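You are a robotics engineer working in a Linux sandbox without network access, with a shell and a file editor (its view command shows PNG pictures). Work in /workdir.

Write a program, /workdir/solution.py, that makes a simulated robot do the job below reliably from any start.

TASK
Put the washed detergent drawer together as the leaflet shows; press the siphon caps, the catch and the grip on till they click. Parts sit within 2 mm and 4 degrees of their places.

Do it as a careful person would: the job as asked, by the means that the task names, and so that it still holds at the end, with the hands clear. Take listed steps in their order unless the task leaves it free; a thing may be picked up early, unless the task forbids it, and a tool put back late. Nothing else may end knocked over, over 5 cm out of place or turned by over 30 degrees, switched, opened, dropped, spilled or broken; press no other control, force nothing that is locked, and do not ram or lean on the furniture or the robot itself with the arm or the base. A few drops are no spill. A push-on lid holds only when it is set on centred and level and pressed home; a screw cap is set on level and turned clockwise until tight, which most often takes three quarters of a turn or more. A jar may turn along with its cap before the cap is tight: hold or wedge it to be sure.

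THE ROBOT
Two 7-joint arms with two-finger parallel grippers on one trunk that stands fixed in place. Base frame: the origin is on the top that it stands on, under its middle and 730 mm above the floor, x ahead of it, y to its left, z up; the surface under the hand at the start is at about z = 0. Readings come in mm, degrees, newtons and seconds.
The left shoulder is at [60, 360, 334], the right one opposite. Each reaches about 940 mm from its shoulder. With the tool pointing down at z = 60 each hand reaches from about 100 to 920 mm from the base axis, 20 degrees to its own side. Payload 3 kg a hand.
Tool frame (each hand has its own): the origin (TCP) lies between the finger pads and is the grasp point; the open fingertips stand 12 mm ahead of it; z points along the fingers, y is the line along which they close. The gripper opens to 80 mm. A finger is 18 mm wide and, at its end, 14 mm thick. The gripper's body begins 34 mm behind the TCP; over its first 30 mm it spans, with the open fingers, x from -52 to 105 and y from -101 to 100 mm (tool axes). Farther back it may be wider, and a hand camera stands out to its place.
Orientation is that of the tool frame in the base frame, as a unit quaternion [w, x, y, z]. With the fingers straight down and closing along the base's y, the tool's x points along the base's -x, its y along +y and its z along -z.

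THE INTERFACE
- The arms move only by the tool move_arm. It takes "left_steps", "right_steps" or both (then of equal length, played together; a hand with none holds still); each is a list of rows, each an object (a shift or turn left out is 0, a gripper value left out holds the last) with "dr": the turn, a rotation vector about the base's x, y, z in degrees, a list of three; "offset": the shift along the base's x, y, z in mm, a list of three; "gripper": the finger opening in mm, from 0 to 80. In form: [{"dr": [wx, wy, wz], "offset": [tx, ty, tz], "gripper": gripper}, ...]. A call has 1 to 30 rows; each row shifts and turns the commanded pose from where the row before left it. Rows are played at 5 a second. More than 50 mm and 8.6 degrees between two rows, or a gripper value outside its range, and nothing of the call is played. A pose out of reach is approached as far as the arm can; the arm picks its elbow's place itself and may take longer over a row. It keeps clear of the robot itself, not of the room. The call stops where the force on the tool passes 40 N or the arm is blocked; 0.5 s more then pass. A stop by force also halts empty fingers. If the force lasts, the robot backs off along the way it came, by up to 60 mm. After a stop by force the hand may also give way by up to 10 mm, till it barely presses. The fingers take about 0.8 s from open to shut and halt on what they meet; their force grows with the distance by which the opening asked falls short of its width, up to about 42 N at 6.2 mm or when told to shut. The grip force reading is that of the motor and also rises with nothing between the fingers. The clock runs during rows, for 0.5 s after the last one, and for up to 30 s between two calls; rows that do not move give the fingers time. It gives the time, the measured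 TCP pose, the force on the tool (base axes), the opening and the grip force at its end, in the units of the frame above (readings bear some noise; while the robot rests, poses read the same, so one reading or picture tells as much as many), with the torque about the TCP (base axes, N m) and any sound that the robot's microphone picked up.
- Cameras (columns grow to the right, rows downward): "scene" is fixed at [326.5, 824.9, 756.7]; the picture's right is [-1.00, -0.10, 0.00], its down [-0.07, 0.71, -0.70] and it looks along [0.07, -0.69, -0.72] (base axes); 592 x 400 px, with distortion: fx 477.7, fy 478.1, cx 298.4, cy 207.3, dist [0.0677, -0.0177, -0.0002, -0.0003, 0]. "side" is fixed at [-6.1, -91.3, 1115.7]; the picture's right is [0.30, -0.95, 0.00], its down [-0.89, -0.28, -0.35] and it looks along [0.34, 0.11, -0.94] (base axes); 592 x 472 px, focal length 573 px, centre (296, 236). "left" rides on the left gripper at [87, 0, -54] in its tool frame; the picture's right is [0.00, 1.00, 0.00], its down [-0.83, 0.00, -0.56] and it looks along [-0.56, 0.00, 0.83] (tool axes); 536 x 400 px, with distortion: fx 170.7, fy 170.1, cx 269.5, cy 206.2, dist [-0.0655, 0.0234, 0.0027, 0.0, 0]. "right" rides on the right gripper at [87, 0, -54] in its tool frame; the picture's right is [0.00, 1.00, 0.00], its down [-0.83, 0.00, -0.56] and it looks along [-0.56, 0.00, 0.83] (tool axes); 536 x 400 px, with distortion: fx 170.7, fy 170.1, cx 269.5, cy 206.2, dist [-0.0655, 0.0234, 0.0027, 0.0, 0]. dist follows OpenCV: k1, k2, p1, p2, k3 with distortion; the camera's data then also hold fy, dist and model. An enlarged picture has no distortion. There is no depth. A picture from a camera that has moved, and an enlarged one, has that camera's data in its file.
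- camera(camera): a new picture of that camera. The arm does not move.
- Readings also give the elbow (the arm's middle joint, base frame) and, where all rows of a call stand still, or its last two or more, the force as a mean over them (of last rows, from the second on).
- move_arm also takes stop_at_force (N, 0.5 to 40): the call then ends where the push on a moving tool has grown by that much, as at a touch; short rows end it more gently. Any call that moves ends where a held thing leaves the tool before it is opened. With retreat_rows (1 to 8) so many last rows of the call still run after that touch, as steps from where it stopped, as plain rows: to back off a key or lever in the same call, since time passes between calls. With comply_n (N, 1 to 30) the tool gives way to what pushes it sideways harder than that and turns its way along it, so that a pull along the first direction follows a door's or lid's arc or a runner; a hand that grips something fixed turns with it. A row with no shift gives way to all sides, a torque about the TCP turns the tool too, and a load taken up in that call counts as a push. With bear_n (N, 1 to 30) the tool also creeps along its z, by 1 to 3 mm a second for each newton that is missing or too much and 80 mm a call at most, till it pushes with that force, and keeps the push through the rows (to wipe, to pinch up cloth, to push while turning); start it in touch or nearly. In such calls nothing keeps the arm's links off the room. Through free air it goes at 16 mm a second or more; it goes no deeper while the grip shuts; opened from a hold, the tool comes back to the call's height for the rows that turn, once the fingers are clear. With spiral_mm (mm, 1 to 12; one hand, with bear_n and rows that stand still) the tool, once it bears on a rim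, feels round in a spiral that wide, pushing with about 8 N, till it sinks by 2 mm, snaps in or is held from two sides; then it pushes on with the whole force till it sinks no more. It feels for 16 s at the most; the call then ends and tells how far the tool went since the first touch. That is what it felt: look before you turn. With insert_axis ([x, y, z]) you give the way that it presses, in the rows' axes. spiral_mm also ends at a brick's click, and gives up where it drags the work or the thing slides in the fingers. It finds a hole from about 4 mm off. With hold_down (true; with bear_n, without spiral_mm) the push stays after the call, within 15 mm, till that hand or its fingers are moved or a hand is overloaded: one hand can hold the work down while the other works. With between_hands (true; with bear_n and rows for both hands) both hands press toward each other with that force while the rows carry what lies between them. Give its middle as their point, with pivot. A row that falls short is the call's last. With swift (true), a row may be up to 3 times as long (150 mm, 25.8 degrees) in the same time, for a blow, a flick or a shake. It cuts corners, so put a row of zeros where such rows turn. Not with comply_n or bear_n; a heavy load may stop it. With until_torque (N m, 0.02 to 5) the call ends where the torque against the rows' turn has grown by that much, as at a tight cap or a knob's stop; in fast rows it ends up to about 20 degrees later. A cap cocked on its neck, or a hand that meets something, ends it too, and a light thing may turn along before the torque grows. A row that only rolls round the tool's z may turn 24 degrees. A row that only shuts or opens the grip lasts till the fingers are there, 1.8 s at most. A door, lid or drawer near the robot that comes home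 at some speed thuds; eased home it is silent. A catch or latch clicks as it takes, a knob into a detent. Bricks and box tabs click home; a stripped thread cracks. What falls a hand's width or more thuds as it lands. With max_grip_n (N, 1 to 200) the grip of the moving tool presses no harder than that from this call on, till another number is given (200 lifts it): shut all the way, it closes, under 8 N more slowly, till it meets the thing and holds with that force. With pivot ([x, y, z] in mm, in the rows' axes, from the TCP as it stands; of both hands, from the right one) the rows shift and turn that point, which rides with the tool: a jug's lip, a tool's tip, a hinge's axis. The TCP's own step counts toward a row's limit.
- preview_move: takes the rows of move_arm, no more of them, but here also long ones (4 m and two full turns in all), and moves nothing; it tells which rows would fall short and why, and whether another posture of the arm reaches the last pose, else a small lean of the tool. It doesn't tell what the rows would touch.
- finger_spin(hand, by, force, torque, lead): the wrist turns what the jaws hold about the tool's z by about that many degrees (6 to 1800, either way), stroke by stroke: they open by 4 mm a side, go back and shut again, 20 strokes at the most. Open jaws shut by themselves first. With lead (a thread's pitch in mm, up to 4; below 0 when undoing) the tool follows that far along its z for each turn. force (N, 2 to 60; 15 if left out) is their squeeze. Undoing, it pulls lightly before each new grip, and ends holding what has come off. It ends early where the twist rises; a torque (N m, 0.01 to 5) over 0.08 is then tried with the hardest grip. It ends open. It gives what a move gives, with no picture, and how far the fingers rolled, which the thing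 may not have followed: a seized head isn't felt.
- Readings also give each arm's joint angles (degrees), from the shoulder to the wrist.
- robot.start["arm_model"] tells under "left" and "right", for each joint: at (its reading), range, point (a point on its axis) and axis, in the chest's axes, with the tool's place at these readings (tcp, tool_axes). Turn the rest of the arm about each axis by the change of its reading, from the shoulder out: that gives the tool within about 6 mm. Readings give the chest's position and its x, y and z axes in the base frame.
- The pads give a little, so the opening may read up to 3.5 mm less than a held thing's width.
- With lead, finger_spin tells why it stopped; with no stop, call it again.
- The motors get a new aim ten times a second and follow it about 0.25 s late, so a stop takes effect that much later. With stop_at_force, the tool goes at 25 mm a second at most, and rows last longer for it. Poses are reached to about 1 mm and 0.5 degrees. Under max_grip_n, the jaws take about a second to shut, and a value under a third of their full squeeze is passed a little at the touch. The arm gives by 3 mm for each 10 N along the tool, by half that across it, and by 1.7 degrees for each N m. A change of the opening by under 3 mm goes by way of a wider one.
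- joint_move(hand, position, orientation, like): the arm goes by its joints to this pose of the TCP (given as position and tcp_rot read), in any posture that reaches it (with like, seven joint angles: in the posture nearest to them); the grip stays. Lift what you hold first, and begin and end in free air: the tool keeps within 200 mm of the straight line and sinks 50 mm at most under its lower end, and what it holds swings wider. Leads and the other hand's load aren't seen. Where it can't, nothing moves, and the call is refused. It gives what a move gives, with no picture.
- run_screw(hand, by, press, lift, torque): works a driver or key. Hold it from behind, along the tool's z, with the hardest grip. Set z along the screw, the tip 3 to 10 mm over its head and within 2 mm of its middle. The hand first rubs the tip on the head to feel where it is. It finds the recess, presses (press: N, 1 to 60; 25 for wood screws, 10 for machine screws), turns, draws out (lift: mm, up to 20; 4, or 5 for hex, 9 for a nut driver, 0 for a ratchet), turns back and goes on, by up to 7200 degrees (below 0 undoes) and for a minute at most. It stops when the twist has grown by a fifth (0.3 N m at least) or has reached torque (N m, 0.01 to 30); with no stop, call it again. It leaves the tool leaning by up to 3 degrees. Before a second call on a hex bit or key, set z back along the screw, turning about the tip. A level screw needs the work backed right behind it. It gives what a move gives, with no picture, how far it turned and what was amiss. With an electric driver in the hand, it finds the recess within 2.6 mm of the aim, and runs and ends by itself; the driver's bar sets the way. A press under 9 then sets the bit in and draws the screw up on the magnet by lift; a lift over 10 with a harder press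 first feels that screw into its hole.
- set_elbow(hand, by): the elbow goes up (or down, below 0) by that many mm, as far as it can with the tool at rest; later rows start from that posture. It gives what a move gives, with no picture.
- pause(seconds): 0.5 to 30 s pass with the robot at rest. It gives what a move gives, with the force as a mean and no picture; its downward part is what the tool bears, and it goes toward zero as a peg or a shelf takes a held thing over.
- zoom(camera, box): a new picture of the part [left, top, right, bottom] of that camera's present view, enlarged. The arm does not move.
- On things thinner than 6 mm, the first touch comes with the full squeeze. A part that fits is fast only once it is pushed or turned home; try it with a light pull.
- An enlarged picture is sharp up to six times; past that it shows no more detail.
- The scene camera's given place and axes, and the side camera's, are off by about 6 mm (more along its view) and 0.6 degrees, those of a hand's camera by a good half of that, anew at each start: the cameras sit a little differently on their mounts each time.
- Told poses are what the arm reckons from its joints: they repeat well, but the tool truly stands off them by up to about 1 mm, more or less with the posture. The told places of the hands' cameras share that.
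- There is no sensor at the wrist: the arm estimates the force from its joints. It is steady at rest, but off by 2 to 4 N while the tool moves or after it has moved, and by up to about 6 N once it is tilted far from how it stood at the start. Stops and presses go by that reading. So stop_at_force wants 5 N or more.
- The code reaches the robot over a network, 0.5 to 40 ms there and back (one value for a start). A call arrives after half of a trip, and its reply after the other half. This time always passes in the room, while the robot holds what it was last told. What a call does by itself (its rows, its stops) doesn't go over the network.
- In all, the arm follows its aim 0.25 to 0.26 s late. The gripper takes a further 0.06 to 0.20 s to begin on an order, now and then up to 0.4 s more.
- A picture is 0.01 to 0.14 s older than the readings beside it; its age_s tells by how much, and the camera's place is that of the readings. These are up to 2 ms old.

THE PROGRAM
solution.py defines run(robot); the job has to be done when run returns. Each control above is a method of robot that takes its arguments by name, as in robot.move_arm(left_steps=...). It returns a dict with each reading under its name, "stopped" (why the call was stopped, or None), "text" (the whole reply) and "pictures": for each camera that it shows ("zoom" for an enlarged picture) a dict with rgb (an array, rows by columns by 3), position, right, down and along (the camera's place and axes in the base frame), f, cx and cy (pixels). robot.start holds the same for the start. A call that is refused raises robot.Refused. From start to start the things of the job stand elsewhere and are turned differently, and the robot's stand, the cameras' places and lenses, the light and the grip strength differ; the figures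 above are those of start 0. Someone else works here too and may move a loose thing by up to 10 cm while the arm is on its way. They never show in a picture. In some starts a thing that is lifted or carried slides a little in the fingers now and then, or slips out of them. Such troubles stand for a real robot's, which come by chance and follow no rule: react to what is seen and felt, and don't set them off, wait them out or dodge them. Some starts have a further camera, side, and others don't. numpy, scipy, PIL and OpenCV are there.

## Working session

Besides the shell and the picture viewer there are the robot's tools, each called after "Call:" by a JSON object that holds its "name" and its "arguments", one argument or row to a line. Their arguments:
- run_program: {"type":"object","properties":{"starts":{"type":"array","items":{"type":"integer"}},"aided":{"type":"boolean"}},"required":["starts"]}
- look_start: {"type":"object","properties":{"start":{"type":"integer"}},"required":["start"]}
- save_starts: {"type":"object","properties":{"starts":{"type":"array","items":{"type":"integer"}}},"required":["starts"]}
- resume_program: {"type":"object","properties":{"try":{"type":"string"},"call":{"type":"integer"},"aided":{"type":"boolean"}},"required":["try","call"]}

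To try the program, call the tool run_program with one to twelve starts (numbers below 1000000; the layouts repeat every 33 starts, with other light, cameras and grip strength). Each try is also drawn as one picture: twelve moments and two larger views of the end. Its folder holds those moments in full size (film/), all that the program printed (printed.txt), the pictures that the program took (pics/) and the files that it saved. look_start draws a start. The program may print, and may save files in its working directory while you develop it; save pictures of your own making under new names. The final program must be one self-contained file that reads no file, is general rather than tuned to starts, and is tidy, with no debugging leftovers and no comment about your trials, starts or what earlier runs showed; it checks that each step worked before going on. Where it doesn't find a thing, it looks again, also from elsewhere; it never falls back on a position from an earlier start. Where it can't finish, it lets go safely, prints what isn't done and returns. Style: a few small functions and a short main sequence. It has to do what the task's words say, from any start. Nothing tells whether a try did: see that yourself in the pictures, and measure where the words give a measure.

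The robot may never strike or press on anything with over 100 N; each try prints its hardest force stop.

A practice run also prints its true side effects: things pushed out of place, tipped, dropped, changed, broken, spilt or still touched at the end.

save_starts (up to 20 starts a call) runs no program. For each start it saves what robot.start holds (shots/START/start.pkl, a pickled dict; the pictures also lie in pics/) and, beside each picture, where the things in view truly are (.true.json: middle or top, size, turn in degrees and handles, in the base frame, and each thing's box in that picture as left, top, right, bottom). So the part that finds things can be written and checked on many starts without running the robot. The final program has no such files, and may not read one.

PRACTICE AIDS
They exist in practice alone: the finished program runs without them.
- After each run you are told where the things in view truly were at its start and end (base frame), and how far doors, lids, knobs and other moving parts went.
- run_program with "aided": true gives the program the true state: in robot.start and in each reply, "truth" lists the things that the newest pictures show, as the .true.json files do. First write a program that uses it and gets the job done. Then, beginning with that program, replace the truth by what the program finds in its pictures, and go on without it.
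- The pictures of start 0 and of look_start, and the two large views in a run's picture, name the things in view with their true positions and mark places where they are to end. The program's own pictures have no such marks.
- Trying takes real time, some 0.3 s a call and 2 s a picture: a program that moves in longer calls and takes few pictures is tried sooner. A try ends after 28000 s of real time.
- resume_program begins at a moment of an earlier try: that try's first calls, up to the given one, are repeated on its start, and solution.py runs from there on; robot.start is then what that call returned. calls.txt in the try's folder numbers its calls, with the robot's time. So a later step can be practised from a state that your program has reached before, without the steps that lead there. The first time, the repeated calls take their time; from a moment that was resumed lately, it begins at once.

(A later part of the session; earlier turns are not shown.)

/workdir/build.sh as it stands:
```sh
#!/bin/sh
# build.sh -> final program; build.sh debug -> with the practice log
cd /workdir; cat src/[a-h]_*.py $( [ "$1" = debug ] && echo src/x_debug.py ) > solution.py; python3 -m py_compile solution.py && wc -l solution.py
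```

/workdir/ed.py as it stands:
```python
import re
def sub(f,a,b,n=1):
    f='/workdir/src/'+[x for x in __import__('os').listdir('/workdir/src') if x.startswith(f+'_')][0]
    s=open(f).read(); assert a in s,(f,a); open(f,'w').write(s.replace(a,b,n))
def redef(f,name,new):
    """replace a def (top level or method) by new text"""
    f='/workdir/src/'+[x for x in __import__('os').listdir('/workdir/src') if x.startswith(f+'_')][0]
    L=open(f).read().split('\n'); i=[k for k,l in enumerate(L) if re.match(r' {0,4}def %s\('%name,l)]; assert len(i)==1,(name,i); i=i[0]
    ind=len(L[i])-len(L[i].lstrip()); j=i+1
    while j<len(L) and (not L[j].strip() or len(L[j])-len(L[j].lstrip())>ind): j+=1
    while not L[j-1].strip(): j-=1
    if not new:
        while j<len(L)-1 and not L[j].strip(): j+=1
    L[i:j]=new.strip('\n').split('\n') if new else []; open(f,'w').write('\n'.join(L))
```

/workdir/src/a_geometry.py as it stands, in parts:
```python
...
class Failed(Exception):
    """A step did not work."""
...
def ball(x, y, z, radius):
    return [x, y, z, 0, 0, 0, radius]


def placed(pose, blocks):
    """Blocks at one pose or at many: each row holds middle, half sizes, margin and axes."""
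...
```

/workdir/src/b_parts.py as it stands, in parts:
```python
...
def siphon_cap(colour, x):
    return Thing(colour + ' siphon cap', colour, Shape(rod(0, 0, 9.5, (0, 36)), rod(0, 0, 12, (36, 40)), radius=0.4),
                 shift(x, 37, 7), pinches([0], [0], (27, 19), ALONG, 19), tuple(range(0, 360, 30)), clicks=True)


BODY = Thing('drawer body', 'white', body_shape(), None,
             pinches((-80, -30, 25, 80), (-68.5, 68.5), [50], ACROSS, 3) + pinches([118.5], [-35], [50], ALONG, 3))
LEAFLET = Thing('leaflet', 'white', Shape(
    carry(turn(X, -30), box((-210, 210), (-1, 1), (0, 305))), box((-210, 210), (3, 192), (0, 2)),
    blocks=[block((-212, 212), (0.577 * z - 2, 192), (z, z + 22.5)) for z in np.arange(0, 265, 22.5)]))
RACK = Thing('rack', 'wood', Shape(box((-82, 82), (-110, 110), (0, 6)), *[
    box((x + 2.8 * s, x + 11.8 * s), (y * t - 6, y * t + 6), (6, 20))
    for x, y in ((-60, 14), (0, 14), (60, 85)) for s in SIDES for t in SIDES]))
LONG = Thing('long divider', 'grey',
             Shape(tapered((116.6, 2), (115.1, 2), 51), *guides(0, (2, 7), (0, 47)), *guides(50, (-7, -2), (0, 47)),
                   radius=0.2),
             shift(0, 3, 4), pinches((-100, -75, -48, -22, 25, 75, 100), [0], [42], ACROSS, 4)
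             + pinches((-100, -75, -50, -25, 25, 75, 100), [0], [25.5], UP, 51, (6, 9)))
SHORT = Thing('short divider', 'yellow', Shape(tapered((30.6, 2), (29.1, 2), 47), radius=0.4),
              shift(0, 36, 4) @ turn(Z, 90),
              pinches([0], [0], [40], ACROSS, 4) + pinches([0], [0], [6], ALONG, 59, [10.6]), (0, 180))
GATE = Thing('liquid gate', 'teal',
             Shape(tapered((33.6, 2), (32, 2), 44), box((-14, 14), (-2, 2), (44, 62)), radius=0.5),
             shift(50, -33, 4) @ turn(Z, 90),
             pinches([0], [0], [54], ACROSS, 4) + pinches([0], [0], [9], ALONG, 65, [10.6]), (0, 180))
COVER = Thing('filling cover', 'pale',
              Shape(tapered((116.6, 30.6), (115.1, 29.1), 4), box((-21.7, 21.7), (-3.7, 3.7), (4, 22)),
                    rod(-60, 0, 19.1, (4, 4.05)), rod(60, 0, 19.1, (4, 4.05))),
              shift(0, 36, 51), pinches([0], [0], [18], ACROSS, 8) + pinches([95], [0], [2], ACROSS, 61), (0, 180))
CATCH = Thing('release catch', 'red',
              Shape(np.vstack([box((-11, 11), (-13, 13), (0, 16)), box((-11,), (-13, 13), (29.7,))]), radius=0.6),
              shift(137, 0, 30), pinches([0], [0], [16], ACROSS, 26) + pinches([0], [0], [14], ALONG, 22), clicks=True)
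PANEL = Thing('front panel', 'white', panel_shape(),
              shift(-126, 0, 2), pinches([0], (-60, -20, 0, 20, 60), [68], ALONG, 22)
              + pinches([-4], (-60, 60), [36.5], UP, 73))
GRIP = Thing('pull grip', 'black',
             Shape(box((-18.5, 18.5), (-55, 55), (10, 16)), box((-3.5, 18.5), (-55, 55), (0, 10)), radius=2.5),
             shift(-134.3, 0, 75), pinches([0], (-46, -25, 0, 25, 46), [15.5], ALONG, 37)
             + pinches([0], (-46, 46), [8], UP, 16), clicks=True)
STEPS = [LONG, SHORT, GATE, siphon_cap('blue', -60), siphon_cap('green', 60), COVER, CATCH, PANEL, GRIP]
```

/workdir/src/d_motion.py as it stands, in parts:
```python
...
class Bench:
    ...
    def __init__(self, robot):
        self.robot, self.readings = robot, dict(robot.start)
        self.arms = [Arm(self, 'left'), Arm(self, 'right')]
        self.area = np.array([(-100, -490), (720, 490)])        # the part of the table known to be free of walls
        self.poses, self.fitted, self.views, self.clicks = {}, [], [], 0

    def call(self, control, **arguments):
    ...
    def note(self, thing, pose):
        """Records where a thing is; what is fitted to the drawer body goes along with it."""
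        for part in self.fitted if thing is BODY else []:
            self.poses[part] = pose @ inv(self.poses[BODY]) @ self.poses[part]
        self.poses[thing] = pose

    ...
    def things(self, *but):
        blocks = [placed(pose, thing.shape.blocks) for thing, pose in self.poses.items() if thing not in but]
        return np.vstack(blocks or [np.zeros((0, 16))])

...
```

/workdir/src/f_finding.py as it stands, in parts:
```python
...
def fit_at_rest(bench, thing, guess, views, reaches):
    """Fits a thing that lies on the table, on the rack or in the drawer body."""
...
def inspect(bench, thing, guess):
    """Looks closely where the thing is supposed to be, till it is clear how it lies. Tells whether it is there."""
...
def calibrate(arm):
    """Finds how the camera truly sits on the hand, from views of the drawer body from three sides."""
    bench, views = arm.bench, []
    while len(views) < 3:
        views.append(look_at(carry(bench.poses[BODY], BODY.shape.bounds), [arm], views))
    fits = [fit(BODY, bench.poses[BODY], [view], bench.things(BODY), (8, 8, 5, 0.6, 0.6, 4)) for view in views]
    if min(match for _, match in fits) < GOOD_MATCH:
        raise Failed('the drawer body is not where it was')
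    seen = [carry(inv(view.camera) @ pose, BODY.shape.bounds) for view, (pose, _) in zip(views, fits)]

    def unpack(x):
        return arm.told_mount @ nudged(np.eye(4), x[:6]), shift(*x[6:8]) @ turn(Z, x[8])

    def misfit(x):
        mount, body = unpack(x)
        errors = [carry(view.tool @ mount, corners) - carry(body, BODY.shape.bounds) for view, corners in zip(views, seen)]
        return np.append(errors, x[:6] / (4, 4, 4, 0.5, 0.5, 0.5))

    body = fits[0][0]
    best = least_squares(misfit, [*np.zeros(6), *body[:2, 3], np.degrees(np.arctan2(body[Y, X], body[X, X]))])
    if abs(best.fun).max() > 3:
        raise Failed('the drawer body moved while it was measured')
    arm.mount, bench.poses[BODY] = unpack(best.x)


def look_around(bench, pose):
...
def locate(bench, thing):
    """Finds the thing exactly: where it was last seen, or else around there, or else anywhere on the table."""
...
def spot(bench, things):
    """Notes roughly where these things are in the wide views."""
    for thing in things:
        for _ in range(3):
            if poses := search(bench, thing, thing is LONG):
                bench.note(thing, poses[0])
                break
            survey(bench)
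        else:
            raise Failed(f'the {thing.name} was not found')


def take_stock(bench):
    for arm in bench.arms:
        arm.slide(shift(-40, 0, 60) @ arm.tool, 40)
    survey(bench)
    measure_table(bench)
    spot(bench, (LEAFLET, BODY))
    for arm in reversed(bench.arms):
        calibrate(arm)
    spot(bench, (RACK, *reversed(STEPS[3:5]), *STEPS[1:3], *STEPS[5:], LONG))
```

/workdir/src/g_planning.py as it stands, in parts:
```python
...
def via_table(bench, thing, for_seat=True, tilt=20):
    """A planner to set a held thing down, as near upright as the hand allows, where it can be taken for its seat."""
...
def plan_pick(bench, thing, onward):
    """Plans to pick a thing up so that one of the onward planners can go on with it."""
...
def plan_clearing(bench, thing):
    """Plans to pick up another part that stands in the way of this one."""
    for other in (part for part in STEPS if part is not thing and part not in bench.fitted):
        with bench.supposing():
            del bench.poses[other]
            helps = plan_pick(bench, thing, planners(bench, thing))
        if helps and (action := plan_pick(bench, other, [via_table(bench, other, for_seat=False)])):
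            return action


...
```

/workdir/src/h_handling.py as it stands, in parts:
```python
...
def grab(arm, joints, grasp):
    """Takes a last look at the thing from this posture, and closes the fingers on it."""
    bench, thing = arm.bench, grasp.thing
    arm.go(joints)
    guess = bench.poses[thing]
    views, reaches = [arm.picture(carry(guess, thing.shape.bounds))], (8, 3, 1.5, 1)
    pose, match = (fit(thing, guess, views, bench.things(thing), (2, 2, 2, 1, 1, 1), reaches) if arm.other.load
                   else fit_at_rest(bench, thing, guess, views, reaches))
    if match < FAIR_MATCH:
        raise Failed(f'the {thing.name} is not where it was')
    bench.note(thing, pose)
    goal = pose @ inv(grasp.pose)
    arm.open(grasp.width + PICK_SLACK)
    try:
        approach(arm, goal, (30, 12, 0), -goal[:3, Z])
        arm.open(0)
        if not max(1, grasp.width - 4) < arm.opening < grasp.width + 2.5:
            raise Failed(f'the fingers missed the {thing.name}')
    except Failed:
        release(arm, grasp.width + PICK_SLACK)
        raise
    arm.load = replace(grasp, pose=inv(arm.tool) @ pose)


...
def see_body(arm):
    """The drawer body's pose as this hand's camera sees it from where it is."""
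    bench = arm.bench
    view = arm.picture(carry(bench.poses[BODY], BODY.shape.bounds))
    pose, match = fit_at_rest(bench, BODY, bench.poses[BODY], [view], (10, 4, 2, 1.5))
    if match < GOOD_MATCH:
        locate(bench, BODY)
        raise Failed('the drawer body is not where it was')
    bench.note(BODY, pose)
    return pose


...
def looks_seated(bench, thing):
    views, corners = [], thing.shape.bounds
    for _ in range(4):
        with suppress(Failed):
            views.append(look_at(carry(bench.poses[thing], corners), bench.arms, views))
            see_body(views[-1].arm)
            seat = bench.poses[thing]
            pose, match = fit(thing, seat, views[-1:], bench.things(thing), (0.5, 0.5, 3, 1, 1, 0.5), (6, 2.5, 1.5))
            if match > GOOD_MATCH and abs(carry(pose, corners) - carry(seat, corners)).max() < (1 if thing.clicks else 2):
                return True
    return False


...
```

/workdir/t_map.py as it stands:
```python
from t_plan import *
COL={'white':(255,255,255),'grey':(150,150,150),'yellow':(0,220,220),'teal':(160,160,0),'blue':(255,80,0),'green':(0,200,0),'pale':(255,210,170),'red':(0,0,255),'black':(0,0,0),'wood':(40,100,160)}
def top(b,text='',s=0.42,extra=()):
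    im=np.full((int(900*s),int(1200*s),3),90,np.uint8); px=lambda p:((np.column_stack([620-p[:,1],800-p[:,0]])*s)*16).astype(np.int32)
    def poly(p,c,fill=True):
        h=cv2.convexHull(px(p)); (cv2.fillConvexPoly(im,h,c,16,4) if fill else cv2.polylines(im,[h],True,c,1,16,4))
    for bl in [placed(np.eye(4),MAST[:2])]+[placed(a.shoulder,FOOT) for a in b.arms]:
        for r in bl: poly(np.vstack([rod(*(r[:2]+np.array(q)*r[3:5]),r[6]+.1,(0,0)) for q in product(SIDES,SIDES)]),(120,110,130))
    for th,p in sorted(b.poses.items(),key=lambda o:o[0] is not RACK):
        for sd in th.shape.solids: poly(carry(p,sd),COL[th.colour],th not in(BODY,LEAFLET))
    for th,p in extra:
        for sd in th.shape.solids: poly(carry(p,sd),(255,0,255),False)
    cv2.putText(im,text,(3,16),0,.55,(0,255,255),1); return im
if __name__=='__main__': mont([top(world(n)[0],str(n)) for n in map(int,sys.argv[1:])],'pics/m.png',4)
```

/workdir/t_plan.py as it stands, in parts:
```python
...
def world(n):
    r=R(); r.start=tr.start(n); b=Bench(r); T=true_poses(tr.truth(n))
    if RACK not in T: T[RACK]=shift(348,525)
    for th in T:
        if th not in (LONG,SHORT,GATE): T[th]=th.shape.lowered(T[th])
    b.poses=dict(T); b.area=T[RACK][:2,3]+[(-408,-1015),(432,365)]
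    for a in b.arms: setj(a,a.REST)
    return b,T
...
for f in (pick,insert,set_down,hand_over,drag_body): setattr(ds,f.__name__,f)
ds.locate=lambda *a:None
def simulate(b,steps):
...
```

```bash
cd /workdir && python3 - <<'E'
from ed import *
sub('d','(150, ','(80, ',4)
sub('d',"self.poses, self.fitted, self.views, self.clicks = {}, [], [], 0","self.poses, self.fitted, self.views, self.clicks = {}, [], [], 0\n        self.rough = set()                                      # the things that were only seen from afar")
sub('d','''        blocks = [placed(pose, thing.shape.blocks) for thing, pose in self.poses.items() if thing not in but]
''','''        blocks = [placed(pose, thing.shape.blocks + ball(0, 0, 0, 5 * (thing in self.rough)))
                  for thing, pose in self.poses.items() if thing not in but]
''')
sub('f','''                bench.note(thing, poses[0])
''','''                bench.note(thing, poses[0])
                bench.rough.add(thing)
''')
sub('f','''    bench.note(thing, pose)
    return True''','''    bench.note(thing, pose)
    bench.rough.discard(thing)
    return True''')
sub('f','''    arm.mount, bench.poses[BODY] = unpack(best.x)
''','''    arm.mount, bench.poses[BODY] = unpack(best.x)
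    bench.rough.discard(BODY)
''')
sub('f','''    for arm in reversed(bench.arms):
        calibrate(arm)
    spot(bench, (RACK, *reversed(STEPS[3:5]), *STEPS[1:3], *STEPS[5:], LONG))
''','''    for arm in reversed(bench.arms):
        if not any(calibrate(arm) or locate(bench, BODY) for _ in range(4)):
            raise Failed('the drawer body could not be measured')
    bench.note(LEAFLET, fit_at_rest(bench, LEAFLET, bench.poses[LEAFLET], bench.views, (16, 8))[0])
    spot(bench, (RACK, GREEN_CAP, BLUE_CAP, SHORT, GATE, COVER, CATCH, PANEL, GRIP, LONG))
    inspect(bench, RACK, bench.poses[RACK])
''')
sub('f',"raise Failed('the drawer body is not where it was')","return False")
sub('f',"raise Failed('the drawer body moved while it was measured')","return False")
sub('f',"    bench.rough.discard(BODY)\n","    bench.rough.discard(BODY)\n    return True\n")
sub('f','from three sides."""','from three sides.\n    Tells whether the views agree."""')
sub('b',"STEPS = [LONG, SHORT, GATE, siphon_cap('blue', -60), siphon_cap('green', 60),","BLUE_CAP, GREEN_CAP = siphon_cap('blue', -60), siphon_cap('green', 60)\nSTEPS = [LONG, SHORT, GATE, BLUE_CAP, GREEN_CAP,")
sub('g','''        if helps and (action := plan_pick(bench, other, [via_table(bench, other, for_seat=False)])):
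            return action''','''        if helps:
            locate(bench, other)
            if action := plan_pick(bench, other, [via_table(bench, other, for_seat=False)]):
                return action''')
E
sed -i "s/    b.poses=dict(T); /    b.rough=set(T)-{BODY,RACK}; b.poses=dict(T); /; s/ds.locate=lambda \*a:None/ds.locate=lambda b,t:b.rough.discard(t)/" t_plan.py
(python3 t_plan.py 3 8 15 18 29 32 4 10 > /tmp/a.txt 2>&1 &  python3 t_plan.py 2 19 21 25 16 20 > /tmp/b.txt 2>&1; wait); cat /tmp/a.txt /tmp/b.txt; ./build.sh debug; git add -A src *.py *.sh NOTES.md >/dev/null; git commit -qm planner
```

```text
3  | r0 | r0 | r0 | cap r15 down(n cap 200,25 t0) r0 | l0 | r0 | cat l30 down(catch 600,425 t0) l0 | r0 | l0 41s
8  | div l15 NOROUTE | l0 | l0 | l0 | r0 | r0 | r0 | r0 | l0 34s
15  | l0 | l0 | l0 | l0 | r0 | r0 | r0 | r0 | r0 40s
18  | l45 | l0 | l0 | r0 | r0 | l0 | l0 | r0 | l0 27s
29  | l0 | r0 | r0 | r0 | l0 | l0 | l0 | r0 | r0 23s
32  | l0 | r0 | r0 | r0 | r15 | l0 | cat l30 down(catch 200,125 t0) r0 | r0 | l0 30s
4  | div l0 over(100,-22) | l0 | l0 | cap NONE ! | l0 | r0 | r15 | pan l0 down(panel 475,-225 t0) r0 | gri l0 down( grip 400,-225 t0) r0 110s
10  | r0 | r0 | r0 | l0 | l0 | cov r0 down(panel 525,-500 t0) r0 | r0 | r0 | l0 27s
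2  | div l30 down(vider 600,411 t15) l0 | r0 | r15 | r0 | l0 | r0 | r15 | pan drag[-3.  0. 12.] r0 | r0 43s
19  | div l0 over(75,-100) | r0 | r0 | cap drag[17. 10. -0.] r0 | r0 | r0 | r0 | r0 | l0 60s
21  | r0 | l0 | r15 | r0 | r0 | r0 | cat drag[17.  0. 12.] r0 down(catch 600,-150 t0) r0 | r0 | gri l0 down( grip 400,-100 t0) r0 69s
25  | l0 | r0 | r0 | cap drag[20. -0.  0.] l0 | l0 | l15 | r15 | r0 | r0 48s
16  | l0 | r0 | r0 | l0 | l0 | l0 | l15 | r0 | r15 28s
20  | l0 | r0 | r0 | r0 | r0 | r0 | l0 | r0 | r15 37s
1528 solution.pybash: git: command not found
bash: git: command not found
```

Call:
{"name": "run_program", "arguments": {
  "starts": [39,47,40,46,34,25],
  "aided": true
}}

```text
start 39: the program ran to its end; ended at 635 s after 375 calls; force stops 0; side effects: none; picture: runs/010_start39/film.png
truly, at the start (base frame, mm): detergent drawer body middle [365.0, 65.0, 28.0], turned -95.0 degrees; long divider middle [469.0, 368.0, 26.0], turned 96.0 degrees; short divider middle [348.0, 375.0, 29.0], turned -90.0 degrees; liquid gate middle [288.0, 375.0, 37.0], turned -90.0 degrees; filling cover middle [418.0, -321.0, 11.0], turned -116.0 degrees; front panel middle [606.0, -265.0, 41.0], turned -172.0 degrees; siphon cap middle [390.0, -129.0, 20.0], turned 128.0 degrees; siphon cap middle [144.0, 54.0, 20.0], turned 106.0 degrees; pull grip middle [190.0, -64.0, 8.0], turned 96.0 degrees; release catch middle [205.0, -171.0, 15.0], turned -132.0 degrees; leaflet middle [655.0, 63.0, 133.0], turned -85.0 degrees
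truly, at the end (base frame, mm): detergent drawer body middle [373.0, 61.0, 28.0], turned -96.0 degrees; long divider middle [377.0, 75.0, 30.0], turned -96.0 degrees; short divider middle [411.0, 72.0, 27.0], turned 174.0 degrees; liquid gate middle [337.0, 28.0, 35.0], turned 174.0 degrees; filling cover middle [410.0, 72.0, 62.0], turned -96.0 degrees; front panel middle [388.0, 201.0, 43.0], turned -96.0 degrees; siphon cap middle [418.0, 131.0, 27.0], turned 176.0 degrees; siphon cap middle [405.0, 11.0, 27.0], turned 46.0 degrees; pull grip middle [389.0, 208.0, 84.0], turned -96.0 degrees; release catch middle [360.0, -61.0, 45.0], turned -96.0 degrees
214 the filling cover has moved in the fingers
231 the filling cover did not go in
239 the filling cover has moved in the fingers
319 the front panel has moved in the fingers
real 763 cpu 146

start 47: the program ran to its end; ended at 567 s after 325 calls; force stops 0; side effects: none; picture: runs/010_start47/film.png
truly, at the start (base frame, mm): detergent drawer body middle [388.0, -8.0, 28.0], turned -82.0 degrees; long divider middle [176.0, 101.0, 26.0], turned -135.0 degrees; short divider middle [348.0, 325.0, 29.0], turned -90.0 degrees; liquid gate middle [288.0, 325.0, 37.0], turned -90.0 degrees; filling cover middle [287.0, -374.0, 11.0], turned -2.0 degrees; front panel middle [589.0, -224.0, 41.0], turned 5.0 degrees; siphon cap middle [253.0, -90.0, 20.0], turned 159.0 degrees; siphon cap middle [422.0, -287.0, 20.0], turned -121.0 degrees; pull grip middle [165.0, -145.0, 8.0], turned 79.0 degrees; release catch middle [331.0, -267.0, 15.0], turned 26.0 degrees; leaflet middle [638.0, 128.0, 133.0], turned -80.0 degrees
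truly, at the end (base frame, mm): detergent drawer body middle [392.0, -8.0, 28.0], turned -82.0 degrees; long divider middle [393.0, 6.0, 30.0], turned -82.0 degrees; short divider middle [426.0, 11.0, 27.0], turned -172.0 degrees; liquid gate middle [364.0, -49.0, 35.0], turned -172.0 degrees; filling cover middle [425.0, 10.0, 62.0], turned -83.0 degrees; front panel middle [373.0, 132.0, 42.0], turned -82.0 degrees; siphon cap middle [419.0, 70.0, 27.0], turned 164.0 degrees; siphon cap middle [435.0, -49.0, 27.0], turned -104.0 degrees; pull grip middle [372.0, 140.0, 84.0], turned -82.0 degrees; release catch middle [408.0, -130.0, 45.0], turned -82.0 degrees
real 719 cpu 143

start 40: the program ran to its end; ended at 563 s after 325 calls; force stops 0; side effects: none; picture: runs/010_start40/film.png
truly, at the start (base frame, mm): detergent drawer body middle [244.0, 117.0, 28.0], turned 59.0 degrees; long divider middle [408.0, 375.0, 32.0], turned -90.0 degrees; short divider middle [348.0, 375.0, 29.0], turned -90.0 degrees; liquid gate middle [288.0, 375.0, 37.0], turned -90.0 degrees; filling cover middle [262.0, -410.0, 11.0], turned -69.0 degrees; front panel middle [590.0, -294.0, 41.0], turned 173.0 degrees; siphon cap middle [290.0, -91.0, 20.0], turned -7.0 degrees; siphon cap middle [499.0, -251.0, 20.0], turned 154.0 degrees; pull grip middle [362.0, -134.0, 8.0], turned 150.0 degrees; release catch middle [154.0, -118.0, 15.0], turned -110.0 degrees; leaflet middle [620.0, 195.0, 133.0], turned -97.0 degrees
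truly, at the end (base frame, mm): detergent drawer body middle [243.0, 119.0, 28.0], turned 58.0 degrees; long divider middle [234.0, 108.0, 30.0], turned 58.0 degrees; short divider middle [205.0, 126.0, 27.0], turned -32.0 degrees; liquid gate middle [291.0, 132.0, 35.0], turned -32.0 degrees; filling cover middle [205.0, 126.0, 62.0], turned -122.0 degrees; front panel middle [167.0, -1.0, 42.0], turned 58.0 degrees; siphon cap middle [172.0, 76.0, 27.0], turned -13.0 degrees; siphon cap middle [236.0, 177.0, 27.0], turned -51.0 degrees; pull grip middle [163.0, -8.0, 84.0], turned 57.0 degrees; release catch middle [309.0, 223.0, 45.0], turned 58.0 degrees
real 675 cpu 128

start 46: the program ran to its end; ended at 546 s after 311 calls; force stops 0; side effects: none; picture: runs/010_start46/film.png
truly, at the start (base frame, mm): detergent drawer body middle [341.0, 26.0, 28.0], turned 95.0 degrees; long divider middle [460.0, 385.0, 6.0], turned 96.0 degrees; short divider middle [348.0, 325.0, 29.0], turned -90.0 degrees; liquid gate middle [288.0, 325.0, 37.0], turned -90.0 degrees; filling cover middle [286.0, -308.0, 11.0], turned -83.0 degrees; front panel middle [635.0, -305.0, 41.0], turned 40.0 degrees; siphon cap middle [160.0, -50.0, 20.0], turned 23.0 degrees; siphon cap middle [130.0, -183.0, 20.0], turned -73.0 degrees; pull grip middle [491.0, -381.0, 8.0], turned 151.0 degrees; release catch middle [421.0, -216.0, 15.0], turned -128.0 degrees; leaflet middle [622.0, 55.0, 133.0], turned -103.0 degrees
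truly, at the end (base frame, mm): detergent drawer body middle [341.0, 28.0, 28.0], turned 95.0 degrees; long divider middle [339.0, 13.0, 30.0], turned 95.0 degrees; short divider middle [306.0, 10.0, 27.0], turned -175.0 degrees; liquid gate middle [371.0, 66.0, 35.0], turned -175.0 degrees; filling cover middle [307.0, 10.0, 62.0], turned -85.0 degrees; front panel middle [354.0, -112.0, 43.0], turned 95.0 degrees; siphon cap middle [311.0, -49.0, 27.0], turned 30.0 degrees; siphon cap middle [300.0, 70.0, 27.0], turned 101.0 degrees; pull grip middle [355.0, -120.0, 84.0], turned 96.0 degrees; release catch middle [330.0, 150.0, 45.0], turned 95.0 degrees
real 710 cpu 158

start 34: the program ran to its end; ended at 769 s after 431 calls; force stops 0; side effects: none; picture: runs/010_start34/film.png
truly, at the start (base frame, mm): detergent drawer body middle [295.0, 150.0, 28.0], turned -179.0 degrees; long divider middle [424.0, 363.0, 32.0], turned -63.0 degrees; short divider middle [348.0, 425.0, 29.0], turned -90.0 degrees; liquid gate middle [288.0, 425.0, 37.0], turned -90.0 degrees; filling cover middle [305.0, -372.0, 11.0], turned 164.0 degrees; front panel middle [553.0, -256.0, 41.0], turned -83.0 degrees; siphon cap middle [483.0, -151.0, 20.0], turned 167.0 degrees; siphon cap middle [247.0, -31.0, 20.0], turned 152.0 degrees; pull grip middle [424.0, -39.0, 8.0], turned 172.0 degrees; release catch middle [266.0, 26.0, 15.0], turned -3.0 degrees; leaflet middle [634.0, 91.0, 133.0], turned -89.0 degrees
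truly, at the end (base frame, mm): detergent drawer body middle [295.0, 151.0, 28.0], turned -179.0 degrees; long divider middle [308.0, 149.0, 30.0], turned -179.0 degrees; short divider middle [390.0, 447.0, 8.0], turned -101.0 degrees; liquid gate middle [288.0, 425.0, 37.0], turned -90.0 degrees; filling cover middle [305.0, -372.0, 11.0], turned 164.0 degrees; front panel middle [553.0, -256.0, 41.0], turned -83.0 degrees; siphon cap middle [483.0, -151.0, 20.0], turned 167.0 degrees; siphon cap middle [247.0, -31.0, 20.0], turned 152.0 degrees; pull grip middle [424.0, -39.0, 8.0], turned 172.0 degrees; release catch middle [266.0, 26.0, 15.0], turned -3.0 degrees
115 the short divider slipped out of the fingers
116 the left arm was stopped on its way
244 the short divider was not found
367 the short divider was not found
400 no hand gets at the short divider or its seat
402 no hand gets at the short divider or its seat
404 no hand gets at the short divider or its seat
406 no hand gets at the short divider or its seat
408 no hand gets at the short divider or its seat
410 no hand gets at the short divider or its seat
412 no hand gets at the short divider or its seat
414 no hand gets at the short divider or its seat
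416 no hand gets at the short divider or its seat
418 no hand gets at the short divider or its seat
420 no hand gets at the short divider or its seat
422 no hand gets at the short divider or its seat
424 no hand gets at the short divider or its seat
426 no hand gets at the short divider or its seat
428 no hand gets at the short divider or its seat
428 no hand gets at the short divider or its seat
Stopped: no hand gets at the short divider or its seat. Not fitted: short divider, liquid gate, blue siphon cap, green siphon cap, filling cover, release catch, front panel, pull grip
real 808 cpu 219

start 25: the program ran to its end; ended at 659 s after 371 calls; force stops 0; side effects: none; picture: runs/010_start25/film.png
truly, at the start (base frame, mm): detergent drawer body middle [227.0, -62.0, 28.0], turned -19.0 degrees; long divider middle [491.0, 333.0, 29.0], turned 174.0 degrees; short divider middle [348.0, 325.0, 29.0], turned -90.0 degrees; liquid gate middle [288.0, 325.0, 37.0], turned -90.0 degrees; filling cover middle [351.0, -369.0, 11.0], turned -91.0 degrees; front panel middle [483.0, -399.0, 41.0], turned -71.0 degrees; siphon cap middle [264.0, -274.0, 20.0], turned 96.0 degrees; siphon cap middle [195.0, -225.0, 20.0], turned 60.0 degrees; pull grip middle [438.0, 38.0, 8.0], turned 155.0 degrees; release catch middle [210.0, -436.0, 15.0], turned -71.0 degrees; leaflet middle [612.0, -21.0, 133.0], turned -85.0 degrees
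truly, at the end (base frame, mm): detergent drawer body middle [246.0, -70.0, 28.0], turned -30.0 degrees; long divider middle [235.0, -60.0, 30.0], turned -30.0 degrees; short divider middle [252.0, -31.0, 27.0], turned -120.0 degrees; liquid gate middle [260.0, -117.0, 35.0], turned -120.0 degrees; filling cover middle [252.0, -31.0, 62.0], turned 150.0 degrees; front panel middle [124.0, 1.0, 42.0], turned -30.0 degrees; siphon cap middle [201.0, -1.0, 27.0], turned 129.0 degrees; siphon cap middle [304.0, -61.0, 27.0], turned 84.0 degrees; pull grip middle [117.0, 5.0, 84.0], turned -30.0 degrees; release catch middle [352.0, -132.0, 45.0], turned -30.0 degrees
301 the front panel has moved in the fingers
302 no camera gets a view
303 no camera gets a view
real 776 cpu 180
```

```bash
cd /workdir && cp -r src src_run010
cat > lg.sh <<'E'
#!/bin/sh
# lg.sh START from to [pattern to drop]
f=$(ls -d /workdir/runs/*_start$1 | tail -1)/log.txt
awk -v a=$2 -v b=$3 '$1>=a && $1<=b' $f | grep -v -E "${4:-XXXX}" | sed -e 's/stopped in row \([0-9]*\) ([a-z]* hand): the force on the tool changed.*/TOUCH r\1/' -e "s/'stop_at_force': /f/" -e 's/  */ /g' -e 's/move_ //' | cut -c1-${5:-190}
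E
chmod +x lg.sh; for r in 39 47 40 46 25; do echo "== $r"; awk '/> assemble/{printf "\n%s %s:", $5,$6} /feel_around/{printf " FEEL"} /heard: snap/{printf " snap(%s)", ($0~/: 35/)?35:($0~/bear/)?"bear":8} /left over/{$1=$2=$3=$4="";printf "%s",$0} /> looks_seated/{printf " look"} /FAILED insert/{printf " FAIL"}' runs/010_start$r/log.txt | sed 's/  */ /g'; echo; done
```

```text
== 39

long divider: [ 0.7 -0.8 -0. 0.3 -0.2 0.1] look
short divider: [ 0.6 -0. -1.1 0.2 -0.2 -0.1] look
liquid gate: [ 0.3 1.2 2.5 -0.4 -0.2 0. ] look
blue siphon: snap(8) [ 0.7 0.8 -0.2 -0.4 -0. 0.1]
green siphon: snap(35) [ 0.3 0.3 -0.5 -0. -0.4 0.1]
filling cover: FAIL FEEL FEEL FEEL FAIL FAIL FEEL [ 0.5 0. 0.3 0.1 0.1 -0.3] look
release catch: snap(8) [ 0.3 -0.2 0.1 0.6 0. 0.1]
front panel: FAIL [ 0.5 0.7 -4.9 -0. -0.7 -0.3] look
pull grip: snap(8) [-0.3 -0.3 0.3 0.3 0.6 -0.1]
== 47

long divider: [-0.2 -0.3 1.8 0.1 0.3 0.2] look
short divider: [ 0.8 0.3 0.5 -0.1 0.3 -0.4] look
liquid gate: [ 0.3 0.7 0.2 0.2 0.3 -0.1] look
blue siphon: snap(35) [ 0.4 -0.5 -0.2 0. -0.2 -0.3]
green siphon: snap(35) [ 1.5 0.2 -0.6 -0.2 -0.3 0.2]
filling cover: FEEL FEEL [ 0.5 -0.5 0.9 -0.1 -0.2 -0.2] look
release catch: snap(8) [0.2 0.2 0.2 0.4 0.1 0.1]
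front panel: [0.2 0.6 1.4 0.1 0.2 0. ] look
pull grip: FEEL FEEL snap(bear) [ 0.4 0. 0.8 -0.3 -0.4 0.1]
== 40

long divider: [ 0.1 0.5 -0.4 -0.2 0.1 0.2] look
short divider: [-0.2 1. 2.5 0.1 0.2 0.1] look
liquid gate: [ 0.7 0.5 -1.3 0.3 0.1 0.3] look
blue siphon: snap(8) [-0.4 -0.1 0.3 -0. 0.3 -0.1]
green siphon: snap(8) [ 0.2 0.3 0.3 0.1 0.1 -0. ]
filling cover: FEEL [ 0.2 0.3 0.1 -0.1 -0.2 -0.5] look
release catch: snap(8) [ 0. -0.4 0.7 -0.6 0.4 0.2]
front panel: FEEL [0.5 0.6 0.2 0.1 0. 0.2] look
pull grip: snap(8) [-0.3 -0.2 -0.2 -0. 0.3 0. ]
== 46

long divider: [ 0.6 0.9 0.5 -0.4 0.2 0. ] look
short divider: [ 0.5 0.8 1.4 -0.2 -0.1 0. ] look
liquid gate: [ 1.4 0.4 -1.4 -0. -0.3 -0.1] look
blue siphon: snap(8) [ 0. -0.2 -0.3 0.1 0.1 -0.3]
green siphon: snap(8) [-0.3 0.2 0. -0.2 -0.1 0. ]
filling cover: FEEL [-0.1 0.6 0.2 -0. -0.2 -0.1] look
release catch: snap(8) [-0.2 -0.4 1.3 -0.3 -0.3 -0.2]
front panel: [-0.4 0.6 0.6 0.1 -0.1 -0.2] look
pull grip: snap(8) [ 0.2 -0. 1.1 -0. -0.4 0.3]
== 25

long divider: [ 0.3 -0.4 5.7 -0.3 -0.7 -0.1] look
short divider: [-0.1 0.4 1.6 -0.2 -0.2 -0. ] look
liquid gate: [ 0. 0.9 -0.1 -0.8 0.2 0.2] look
blue siphon: snap(8) [ 0.5 -0.6 0.4 0.1 -0. -0.3]
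green siphon: snap(35) [ 0.1 -1.1 -0.1 -0.1 -0.3 0.5]
filling cover: FEEL [ 0.4 -0.2 -0.8 -0.2 0. -0.4] look
release catch: snap(8) [-0.3 0.1 1. -0. 0.1 0. ]
front panel: FAIL FAIL FAIL FEEL [ 0.1 0.5 1.4 -0. 0.1 -0.2] look
pull grip: snap(8) [ 0.4 -0.2 0.1 -0.3 -0.1 0. ]
```

```bash
cd /workdir && ./lg.sh 34 104 120 ' fit ' 330; ./lg.sh 34 120 400 'joint|fit |truth' | head -70
```

```text
 104 195 REFUSED joint_move it found no way there; nothing moved
 105 195 go l 3 [ -8.5 -41.4 -31.1] -> [362.5, 471.9, 131.3] F [-0.2, 0.3, 1.0] w 79.9 
 106 196 REFUSED joint_move it found no way there; nothing moved
 107 196 go l 3 [-13.5 -47.9 -26. ] -> [349.0, 423.6, 105.1] F [2.1, 2.3, 0.1] w 79.9 
 109 198 grab l 1 [0 0 0] -> [348.9, 423.6, 105.0] F [2.0, 2.7, 0.1] w 19.8 
 110 200 approach l 6 [ -1.1 6.2 -29. ] {f12} -> [347.6, 429.7, 76.4] F [1.4, 0.1, 1.4] w 19.8 
 111 202 approach l 4 [ 0.2 0.1 -18.4] {f12} -> [347.9, 429.4, 57.8] F [-0.1, 1.2, 1.8] w 19.8 
 112 204 approach l 3 [ -0.2 0.4 -11.8] {f12} -> [347.6, 430.4, 46.5] F [0.9, 0.5, 2.3] w 19.8 
 113 205 truth short divider (348.0, 425.0, 30.0) -91.0 0
 113 205 grab l 1 [0 0 0] -> [347.6, 430.4, 46.5] F [0.8, 0.7, 2.7] w 3.3 
 114 206 truth short divider (347.0, 424.0, 75.0) -91.0 1
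 114 206 pick l 5 [ 0. 0. 45.] -> [346.9, 430.0, 91.2] F [1.1, 2.4, 1.4] w 3.6 
 114 209 < pick left cpu 0 
 114 209 > next_move short divider
 114 209 < next_move short divider cpu 0 
 114 209 > insert left
 115 209 truth short divider (390.0, 447.0, 8.0) -101.0 90
 115 209 go l joint -> [429.7, 351.0, 118.8] F [0.0, 0.4, 2.2] w 0.0 
 115 211 < FAILED insert left : the short divider slipped out of the fingers
 115 211 > next_move short divider
 115 211 > inspect short divider
 116 211 go l joint -> [429.4, 351.1, 118.6] F [0.8, 1.5, 1.3] w 0.0 stopped (left hand): the held thing left the tool; the commanded pose is now the measured one
 116 212 < FAILED inspect short divider : the left arm was stopped on its way
 116 212 < FAILED next_move short divider : the left arm was stopped on its way
 116 212 > survey
 117 212 go l joint -> [399.5, 265.8, 114.9] F [1.1, 1.1, 0.2] w 0.0 
 118 214 go l joint -> [418.4, 258.5, 245.3] F [0.8, 2.0, 2.1] w 0.0 
 119 216 go l joint -> [399.9, 336.7, 405.1] F [1.0, 1.2, 0.8] w 0.0 
 138 241 < survey cpu 1 
 138 241 > search short divider
 138 241 < search short divider cpu 5 [371.2 427.3 6.2] yaw -28.4 tilt 0.0
 138 241 > search liquid gate
 138 241 < search liquid gate cpu 3 [289.8 426.3 6. ] yaw 90.4 tilt 0.0
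 138 241 > search blue siphon cap
 138 241 < search blue siphon cap cpu 3 [ 480. -150.1 0.1] yaw -58.9 tilt 0.0
 138 241 > search green siphon cap
 138 241 < search green siphon cap cpu 3 [243.6 -31.1 -0. ] yaw 112.7 tilt 0.0
 138 241 > search filling cover
 138 241 < search filling cover cpu 4 [ 303.9 -372.3 -0.5] yaw -16.1 tilt 0.0
 138 241 > search release catch
 138 241 < search release catch cpu 10 [263.1 27.2 -0.4] yaw 1.1 tilt 0.0
 138 241 > search front panel
 138 241 < search front panel cpu 8 [ 552.3 -255.1 0.1] yaw -83.0 tilt 0.0
 138 241 > search pull grip
 138 241 < search pull grip cpu 7 [420.2 -38.1 -0. ] yaw 172.0 tilt 0.0
 138 241 > inspect drawer body
 140 273 < inspect drawer body cpu 3 True
 140 273 > next_move short divider
 140 273 > inspect short divider
 149 292 < inspect short divider cpu 1 False
 149 292 > look_around
 170 318 go l 3 [ 1. -42.7 -20.1] -> [324.1, 475.5, 150.7] F [0.7, 0.5, 2.0] w 0.0 
 171 320 < look_around cpu 1 
 171 320 > search short divider
 171 320 < search short divider cpu 3 [382.9 454.7 6. ] yaw -89.8 tilt 0.0
 171 320 > inspect short divider
 176 330 < inspect short divider cpu 1 False
 176 330 > inspect short divider
 185 346 < inspect short divider cpu 1 False
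 185 346 > inspect short divider
 193 358 < inspect short divider cpu 1 False
 193 358 > survey
 215 388 < survey cpu 0 
 215 388 > search short divider
 215 388 < search short divider cpu 6 [372.1 425.6 6.1] yaw -26.7 tilt 0.0
 215 388 > inspect short divider
 224 412 < inspect short divider cpu 1 False
 224 412 > inspect short divider
 228 417 < inspect short divider cpu 1 False
 228 417 > inspect short divider
 236 431 < inspect short divider cpu 1 False
 236 431 > inspect short divider
 244 444 < inspect short divider cpu 1 False
 244 444 < FAILED next_move short divider : the short divider was not found
 244 444 > next_move short divider
 244 444 > inspect short divider
 256 468 < inspect short divider cpu 1 False
 256 468 > look_around
 277 495 go l 3 [ 1.2 -42.1 -19.9] -> [325.4, 476.0, 151.1] F [1.5, 0.6, 0.6] w 0.0 
 278 496 < look_around cpu 1 
 278 496 > search short divider
 278 496 < search short divider cpu 3 [384.5 452.3 5.9] yaw -84.3 tilt 0.0
 278 496 > inspect short divider
 283 506 < inspect short divider cpu 1 False
 283 506 > inspect short divider
 292 524 < inspect short divider cpu 1 False
 292 524 > inspect short divider
 300 538 < inspect short divider cpu 1 False
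 300 538 > inspect short divider
 305 544 < inspect short divider cpu 1 False
 305 544 > survey
 326 573 < survey cpu 0 
 326 573 > search short divider
 326 573 < search short divider cpu 7 [371. 425.5 5.9] yaw -25.1 tilt 0.0
 326 573 > inspect short divider
 335 596 < inspect short divider cpu 1 False
 335 596 > inspect short divider
 347 619 < inspect short divider cpu 1 False
```

```bash
cd /workdir && for r in 39 47 40 46 25 34; do echo "$r refused $(grep -c REFUSED runs/010_start$r/log.txt) rows $(grep -c 'go . move_' runs/010_start$r/log.txt)"; done; ./lg.sh 34 84 104 'fit|truth' 110; ./lg.sh 34 171 176 'joint|truth' 130;  ./lg.sh 34 398 402 'joint|truth' 130; sed -n 98,104p runs/010_start34/calls.txt | cut -c1-330
```

```text
39 refused 7 rows 3
47 refused 4 rows 1
40 refused 1 rows 0
46 refused 4 rows 1
25 refused 5 rows 2
34 refused 17 rows 5
 84 168 release r 1 [0 0 0] -> [285.5, 147.2, 50.9] F [-0.4, 0.1, -0.7] w 13.2 
 85 169 release r 5 [ 3.5 -2.1 59.9] -> [288.7, 145.0, 111.0] F [0.2, 1.3, 0.1] w 79.9 
 85 172 > looks_seated long divider
 86 172 go r joint -> [278.1, 111.7, 133.8] F [-0.4, 0.4, 0.3] w 79.9 
 89 173 go r joint -> [319.0, 114.7, 132.6] F [-0.1, 1.5, -0.1] w 79.9 
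 90 176 go r joint -> [346.4, 121.0, 134.5] F [-0.2, 0.8, -0.6] w 79.9 
 92 179 < looks_seated long divider cpu 2 True
 92 179 < insert right cpu 4 
 92 179 < assemble long divider cpu 8 
 92 179 > assemble short divider
 92 179 > next_move short divider
 92 179 > inspect short divider
 93 179 go r joint -> [378.9, 279.4, 141.8] F [-0.8, 1.2, 0.3] w 79.9 
 94 182 go r joint -> [369.4, 388.0, 133.4] F [0.5, 1.6, 0.4] w 79.9 
 95 184 < inspect short divider cpu 1 True
 95 184 < next_move short divider cpu 3 
 95 184 > pick left
 96 184 go r joint -> [571.7, -7.9, 511.0] F [0.4, 1.4, 1.1] w 79.9 
 97 189 go r joint -> [321.3, -360.5, 659.0] F [0.1, 1.5, 0.1] w 79.9 
 98 191 go l joint -> [366.5, 602.0, 407.9] F [0.5, 1.5, 1.1] w 79.9 
 99 193 REFUSED joint_move it found no way there; nothing moved
 100 193 go l joint -> [378.9, 572.4, 237.2] F [1.6, 2.0, 2.4] w 79.9 
 101 194 REFUSED joint_move it found no way there; nothing moved
 102 194 go l joint -> [370.6, 512.7, 162.6] F [0.6, 0.0, 1.5] w 79.9 
 103 195 REFUSED joint_move it found no way there; nothing moved
 104 195 REFUSED joint_move it found no way there; nothing moved
 171 320 < look_around cpu 1 
 171 320 > search short divider
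 171 320 < search short divider cpu 3 [382.9 454.7 6. ] yaw -89.8 tilt 0.0
 171 320 > inspect short divider
 174 327 fit 40 view 43 short divider match 0.17 moved [-19.4 -17.4 1.1 -0. -0.1 -11.2] [363.5 437.4 7.1] yaw -101.0 tilt 0.1
 174 327 fit 41 view 43 short divider match 0.20 moved [-0.5 -0.8 0.1 -0.1 -0. 0. ] [362.9 436.5 6.1] yaw -100.9 tilt 0.1
 176 330 fit 42 view 44 short divider match 0.06 moved [-1.7 -8. 0.3 0. -0. -6.3] [381.2 446.7 6.3] yaw -96.1 tilt 0.0
 176 330 fit 43 view 43 short divider match 0.06 moved [-0.9 3.1 -0.1 0. 0.1 5.6] [380.2 449.8 5.9] yaw -90.5 tilt 0.1
 176 330 fit 44 view 44 short divider match 0.06 moved [ 0.3 0.1 -0. 0. 0. -1.6] [381.4 446.8 6. ] yaw -97.7 tilt 0.0
 176 330 < inspect short divider cpu 1 False
 176 330 > inspect short divider
 400 704 fit 260 view 101 short divider match 0.45 moved [ -8.5 -7.5 -1.3 -5.2 1.9 -13.2] [390.6 422.7 3. ] yaw 168.9 tilt 86.6
 400 704 fit 261 view 101 short divider match 0.37 moved [-10.4 -13.6 4.2 -1.1 -3.3 -13.8] [411.3 441.1 8.8] yaw -101.5 tilt 87.9
 400 704 fit 262 view 101 short divider match 0.33 moved [ 6.2 -1.7 3.7 -3.9 -2.2 -10.4] [403.5 475.5 9.6] yaw -8.2 tilt 88.1
 400 704 fit 263 view 101 short divider match 0.78 moved [-10.2 -3.4 0.6 -2.8 -1.2 -13. ] [364.5 449.4 6.3] yaw 79.2 tilt 89.8
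 400 704 fit 264 view 101 short divider match 0.77 moved [-0. -0. -0. -0. 0. 0.] [364.5 449.4 6.3] yaw 79.2 tilt 89.9
 400 704 fit 265 view 101 short divider match 0.23 moved [-5. -1.8 2.9 -2.4 -2.8 2.1] [378.1 420.2 9.6] yaw 171.4 tilt 87.3
 400 704 fit 266 view 101 short divider match 0.33 moved [ 1. 1.7 3. 0.5 -2.5 -0.4] [411.6 442.3 9.5] yaw -101.2 tilt 87.5
 400 704 fit 267 view 101 short divider match 0.21 moved [-4.4 1.7 4.5 -1.5 0.3 -1.7] [387.6 469.8 10.6] yaw -12.5 tilt 87.7
 400 704 < inspect short divider cpu 1 True
 400 704 < FAILED next_move short divider : no hand gets at the short divider or its seat
 400 704 > next_move short divider
 400 704 > inspect short divider
 402 709 fit 268 view 102 short divider match 0.77 moved [ 0.2 0.8 -0.2 -0.2 -0.3 0.2] [364.7 450.2 6.1] yaw 79.4 tilt 89.5
 402 709 fit 269 view 102 short divider match 0.47 moved [-4.1 9.1 0.8 2. 1.5 1. ] [379.1 431. 7.5] yaw 170.2 tilt 89.0
 402 709 fit 270 view 102 short divider match 0.37 moved [ 2. 1.7 3.3 1.2 -2.3 -0.9] [412.6 442.3 9.8] yaw -101.7 tilt 87.8
 402 709 fit 271 view 102 short divider match 0.36 moved [-5.1 7.7 -0.7 -5.2 2.5 1. ] [386.9 475.8 5.3] yaw -9.9 tilt 83.6
 402 709 fit 272 view 102 short divider match 0.76 moved [ 0. 0. 0. -0. 0. -0.] [364.7 450.2 6.2] yaw 79.3 tilt 89.5
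 402 709 fit 273 view 102 short divider match 0.22 moved [-2.4 -1.9 4.3 -2.3 -4.3 2.6] [381. 420.9 11. ] yaw 172.0 tilt 87.6
 402 709 fit 274 view 102 short divider match 0.42 moved [-1. -2.7 -1.1 0.2 -3.3 -0.4] [409.9 438.9 5.5] yaw -101.1 tilt 86.3
 402 709 fit 275 view 102 short divider match 0.23 moved [-4.2 -1.9 3.7 0. 0.2 -2. ] [387.9 467. 9.7] yaw -12.6 tilt 89.1
 402 709 < inspect short divider cpu 1 True
 402 709 < FAILED next_move short divider : no hand gets at the short divider or its seat
 402 709 > next_move short divider
 402 709 > inspect short divider
98 192.9 s joint_move
99 194.3 s joint_move
100 195.3 s joint_move
101 196.5 s move_arm
102 198.3 s move_arm
103 198.3 s zoom
104 199.8 s move_arm
```

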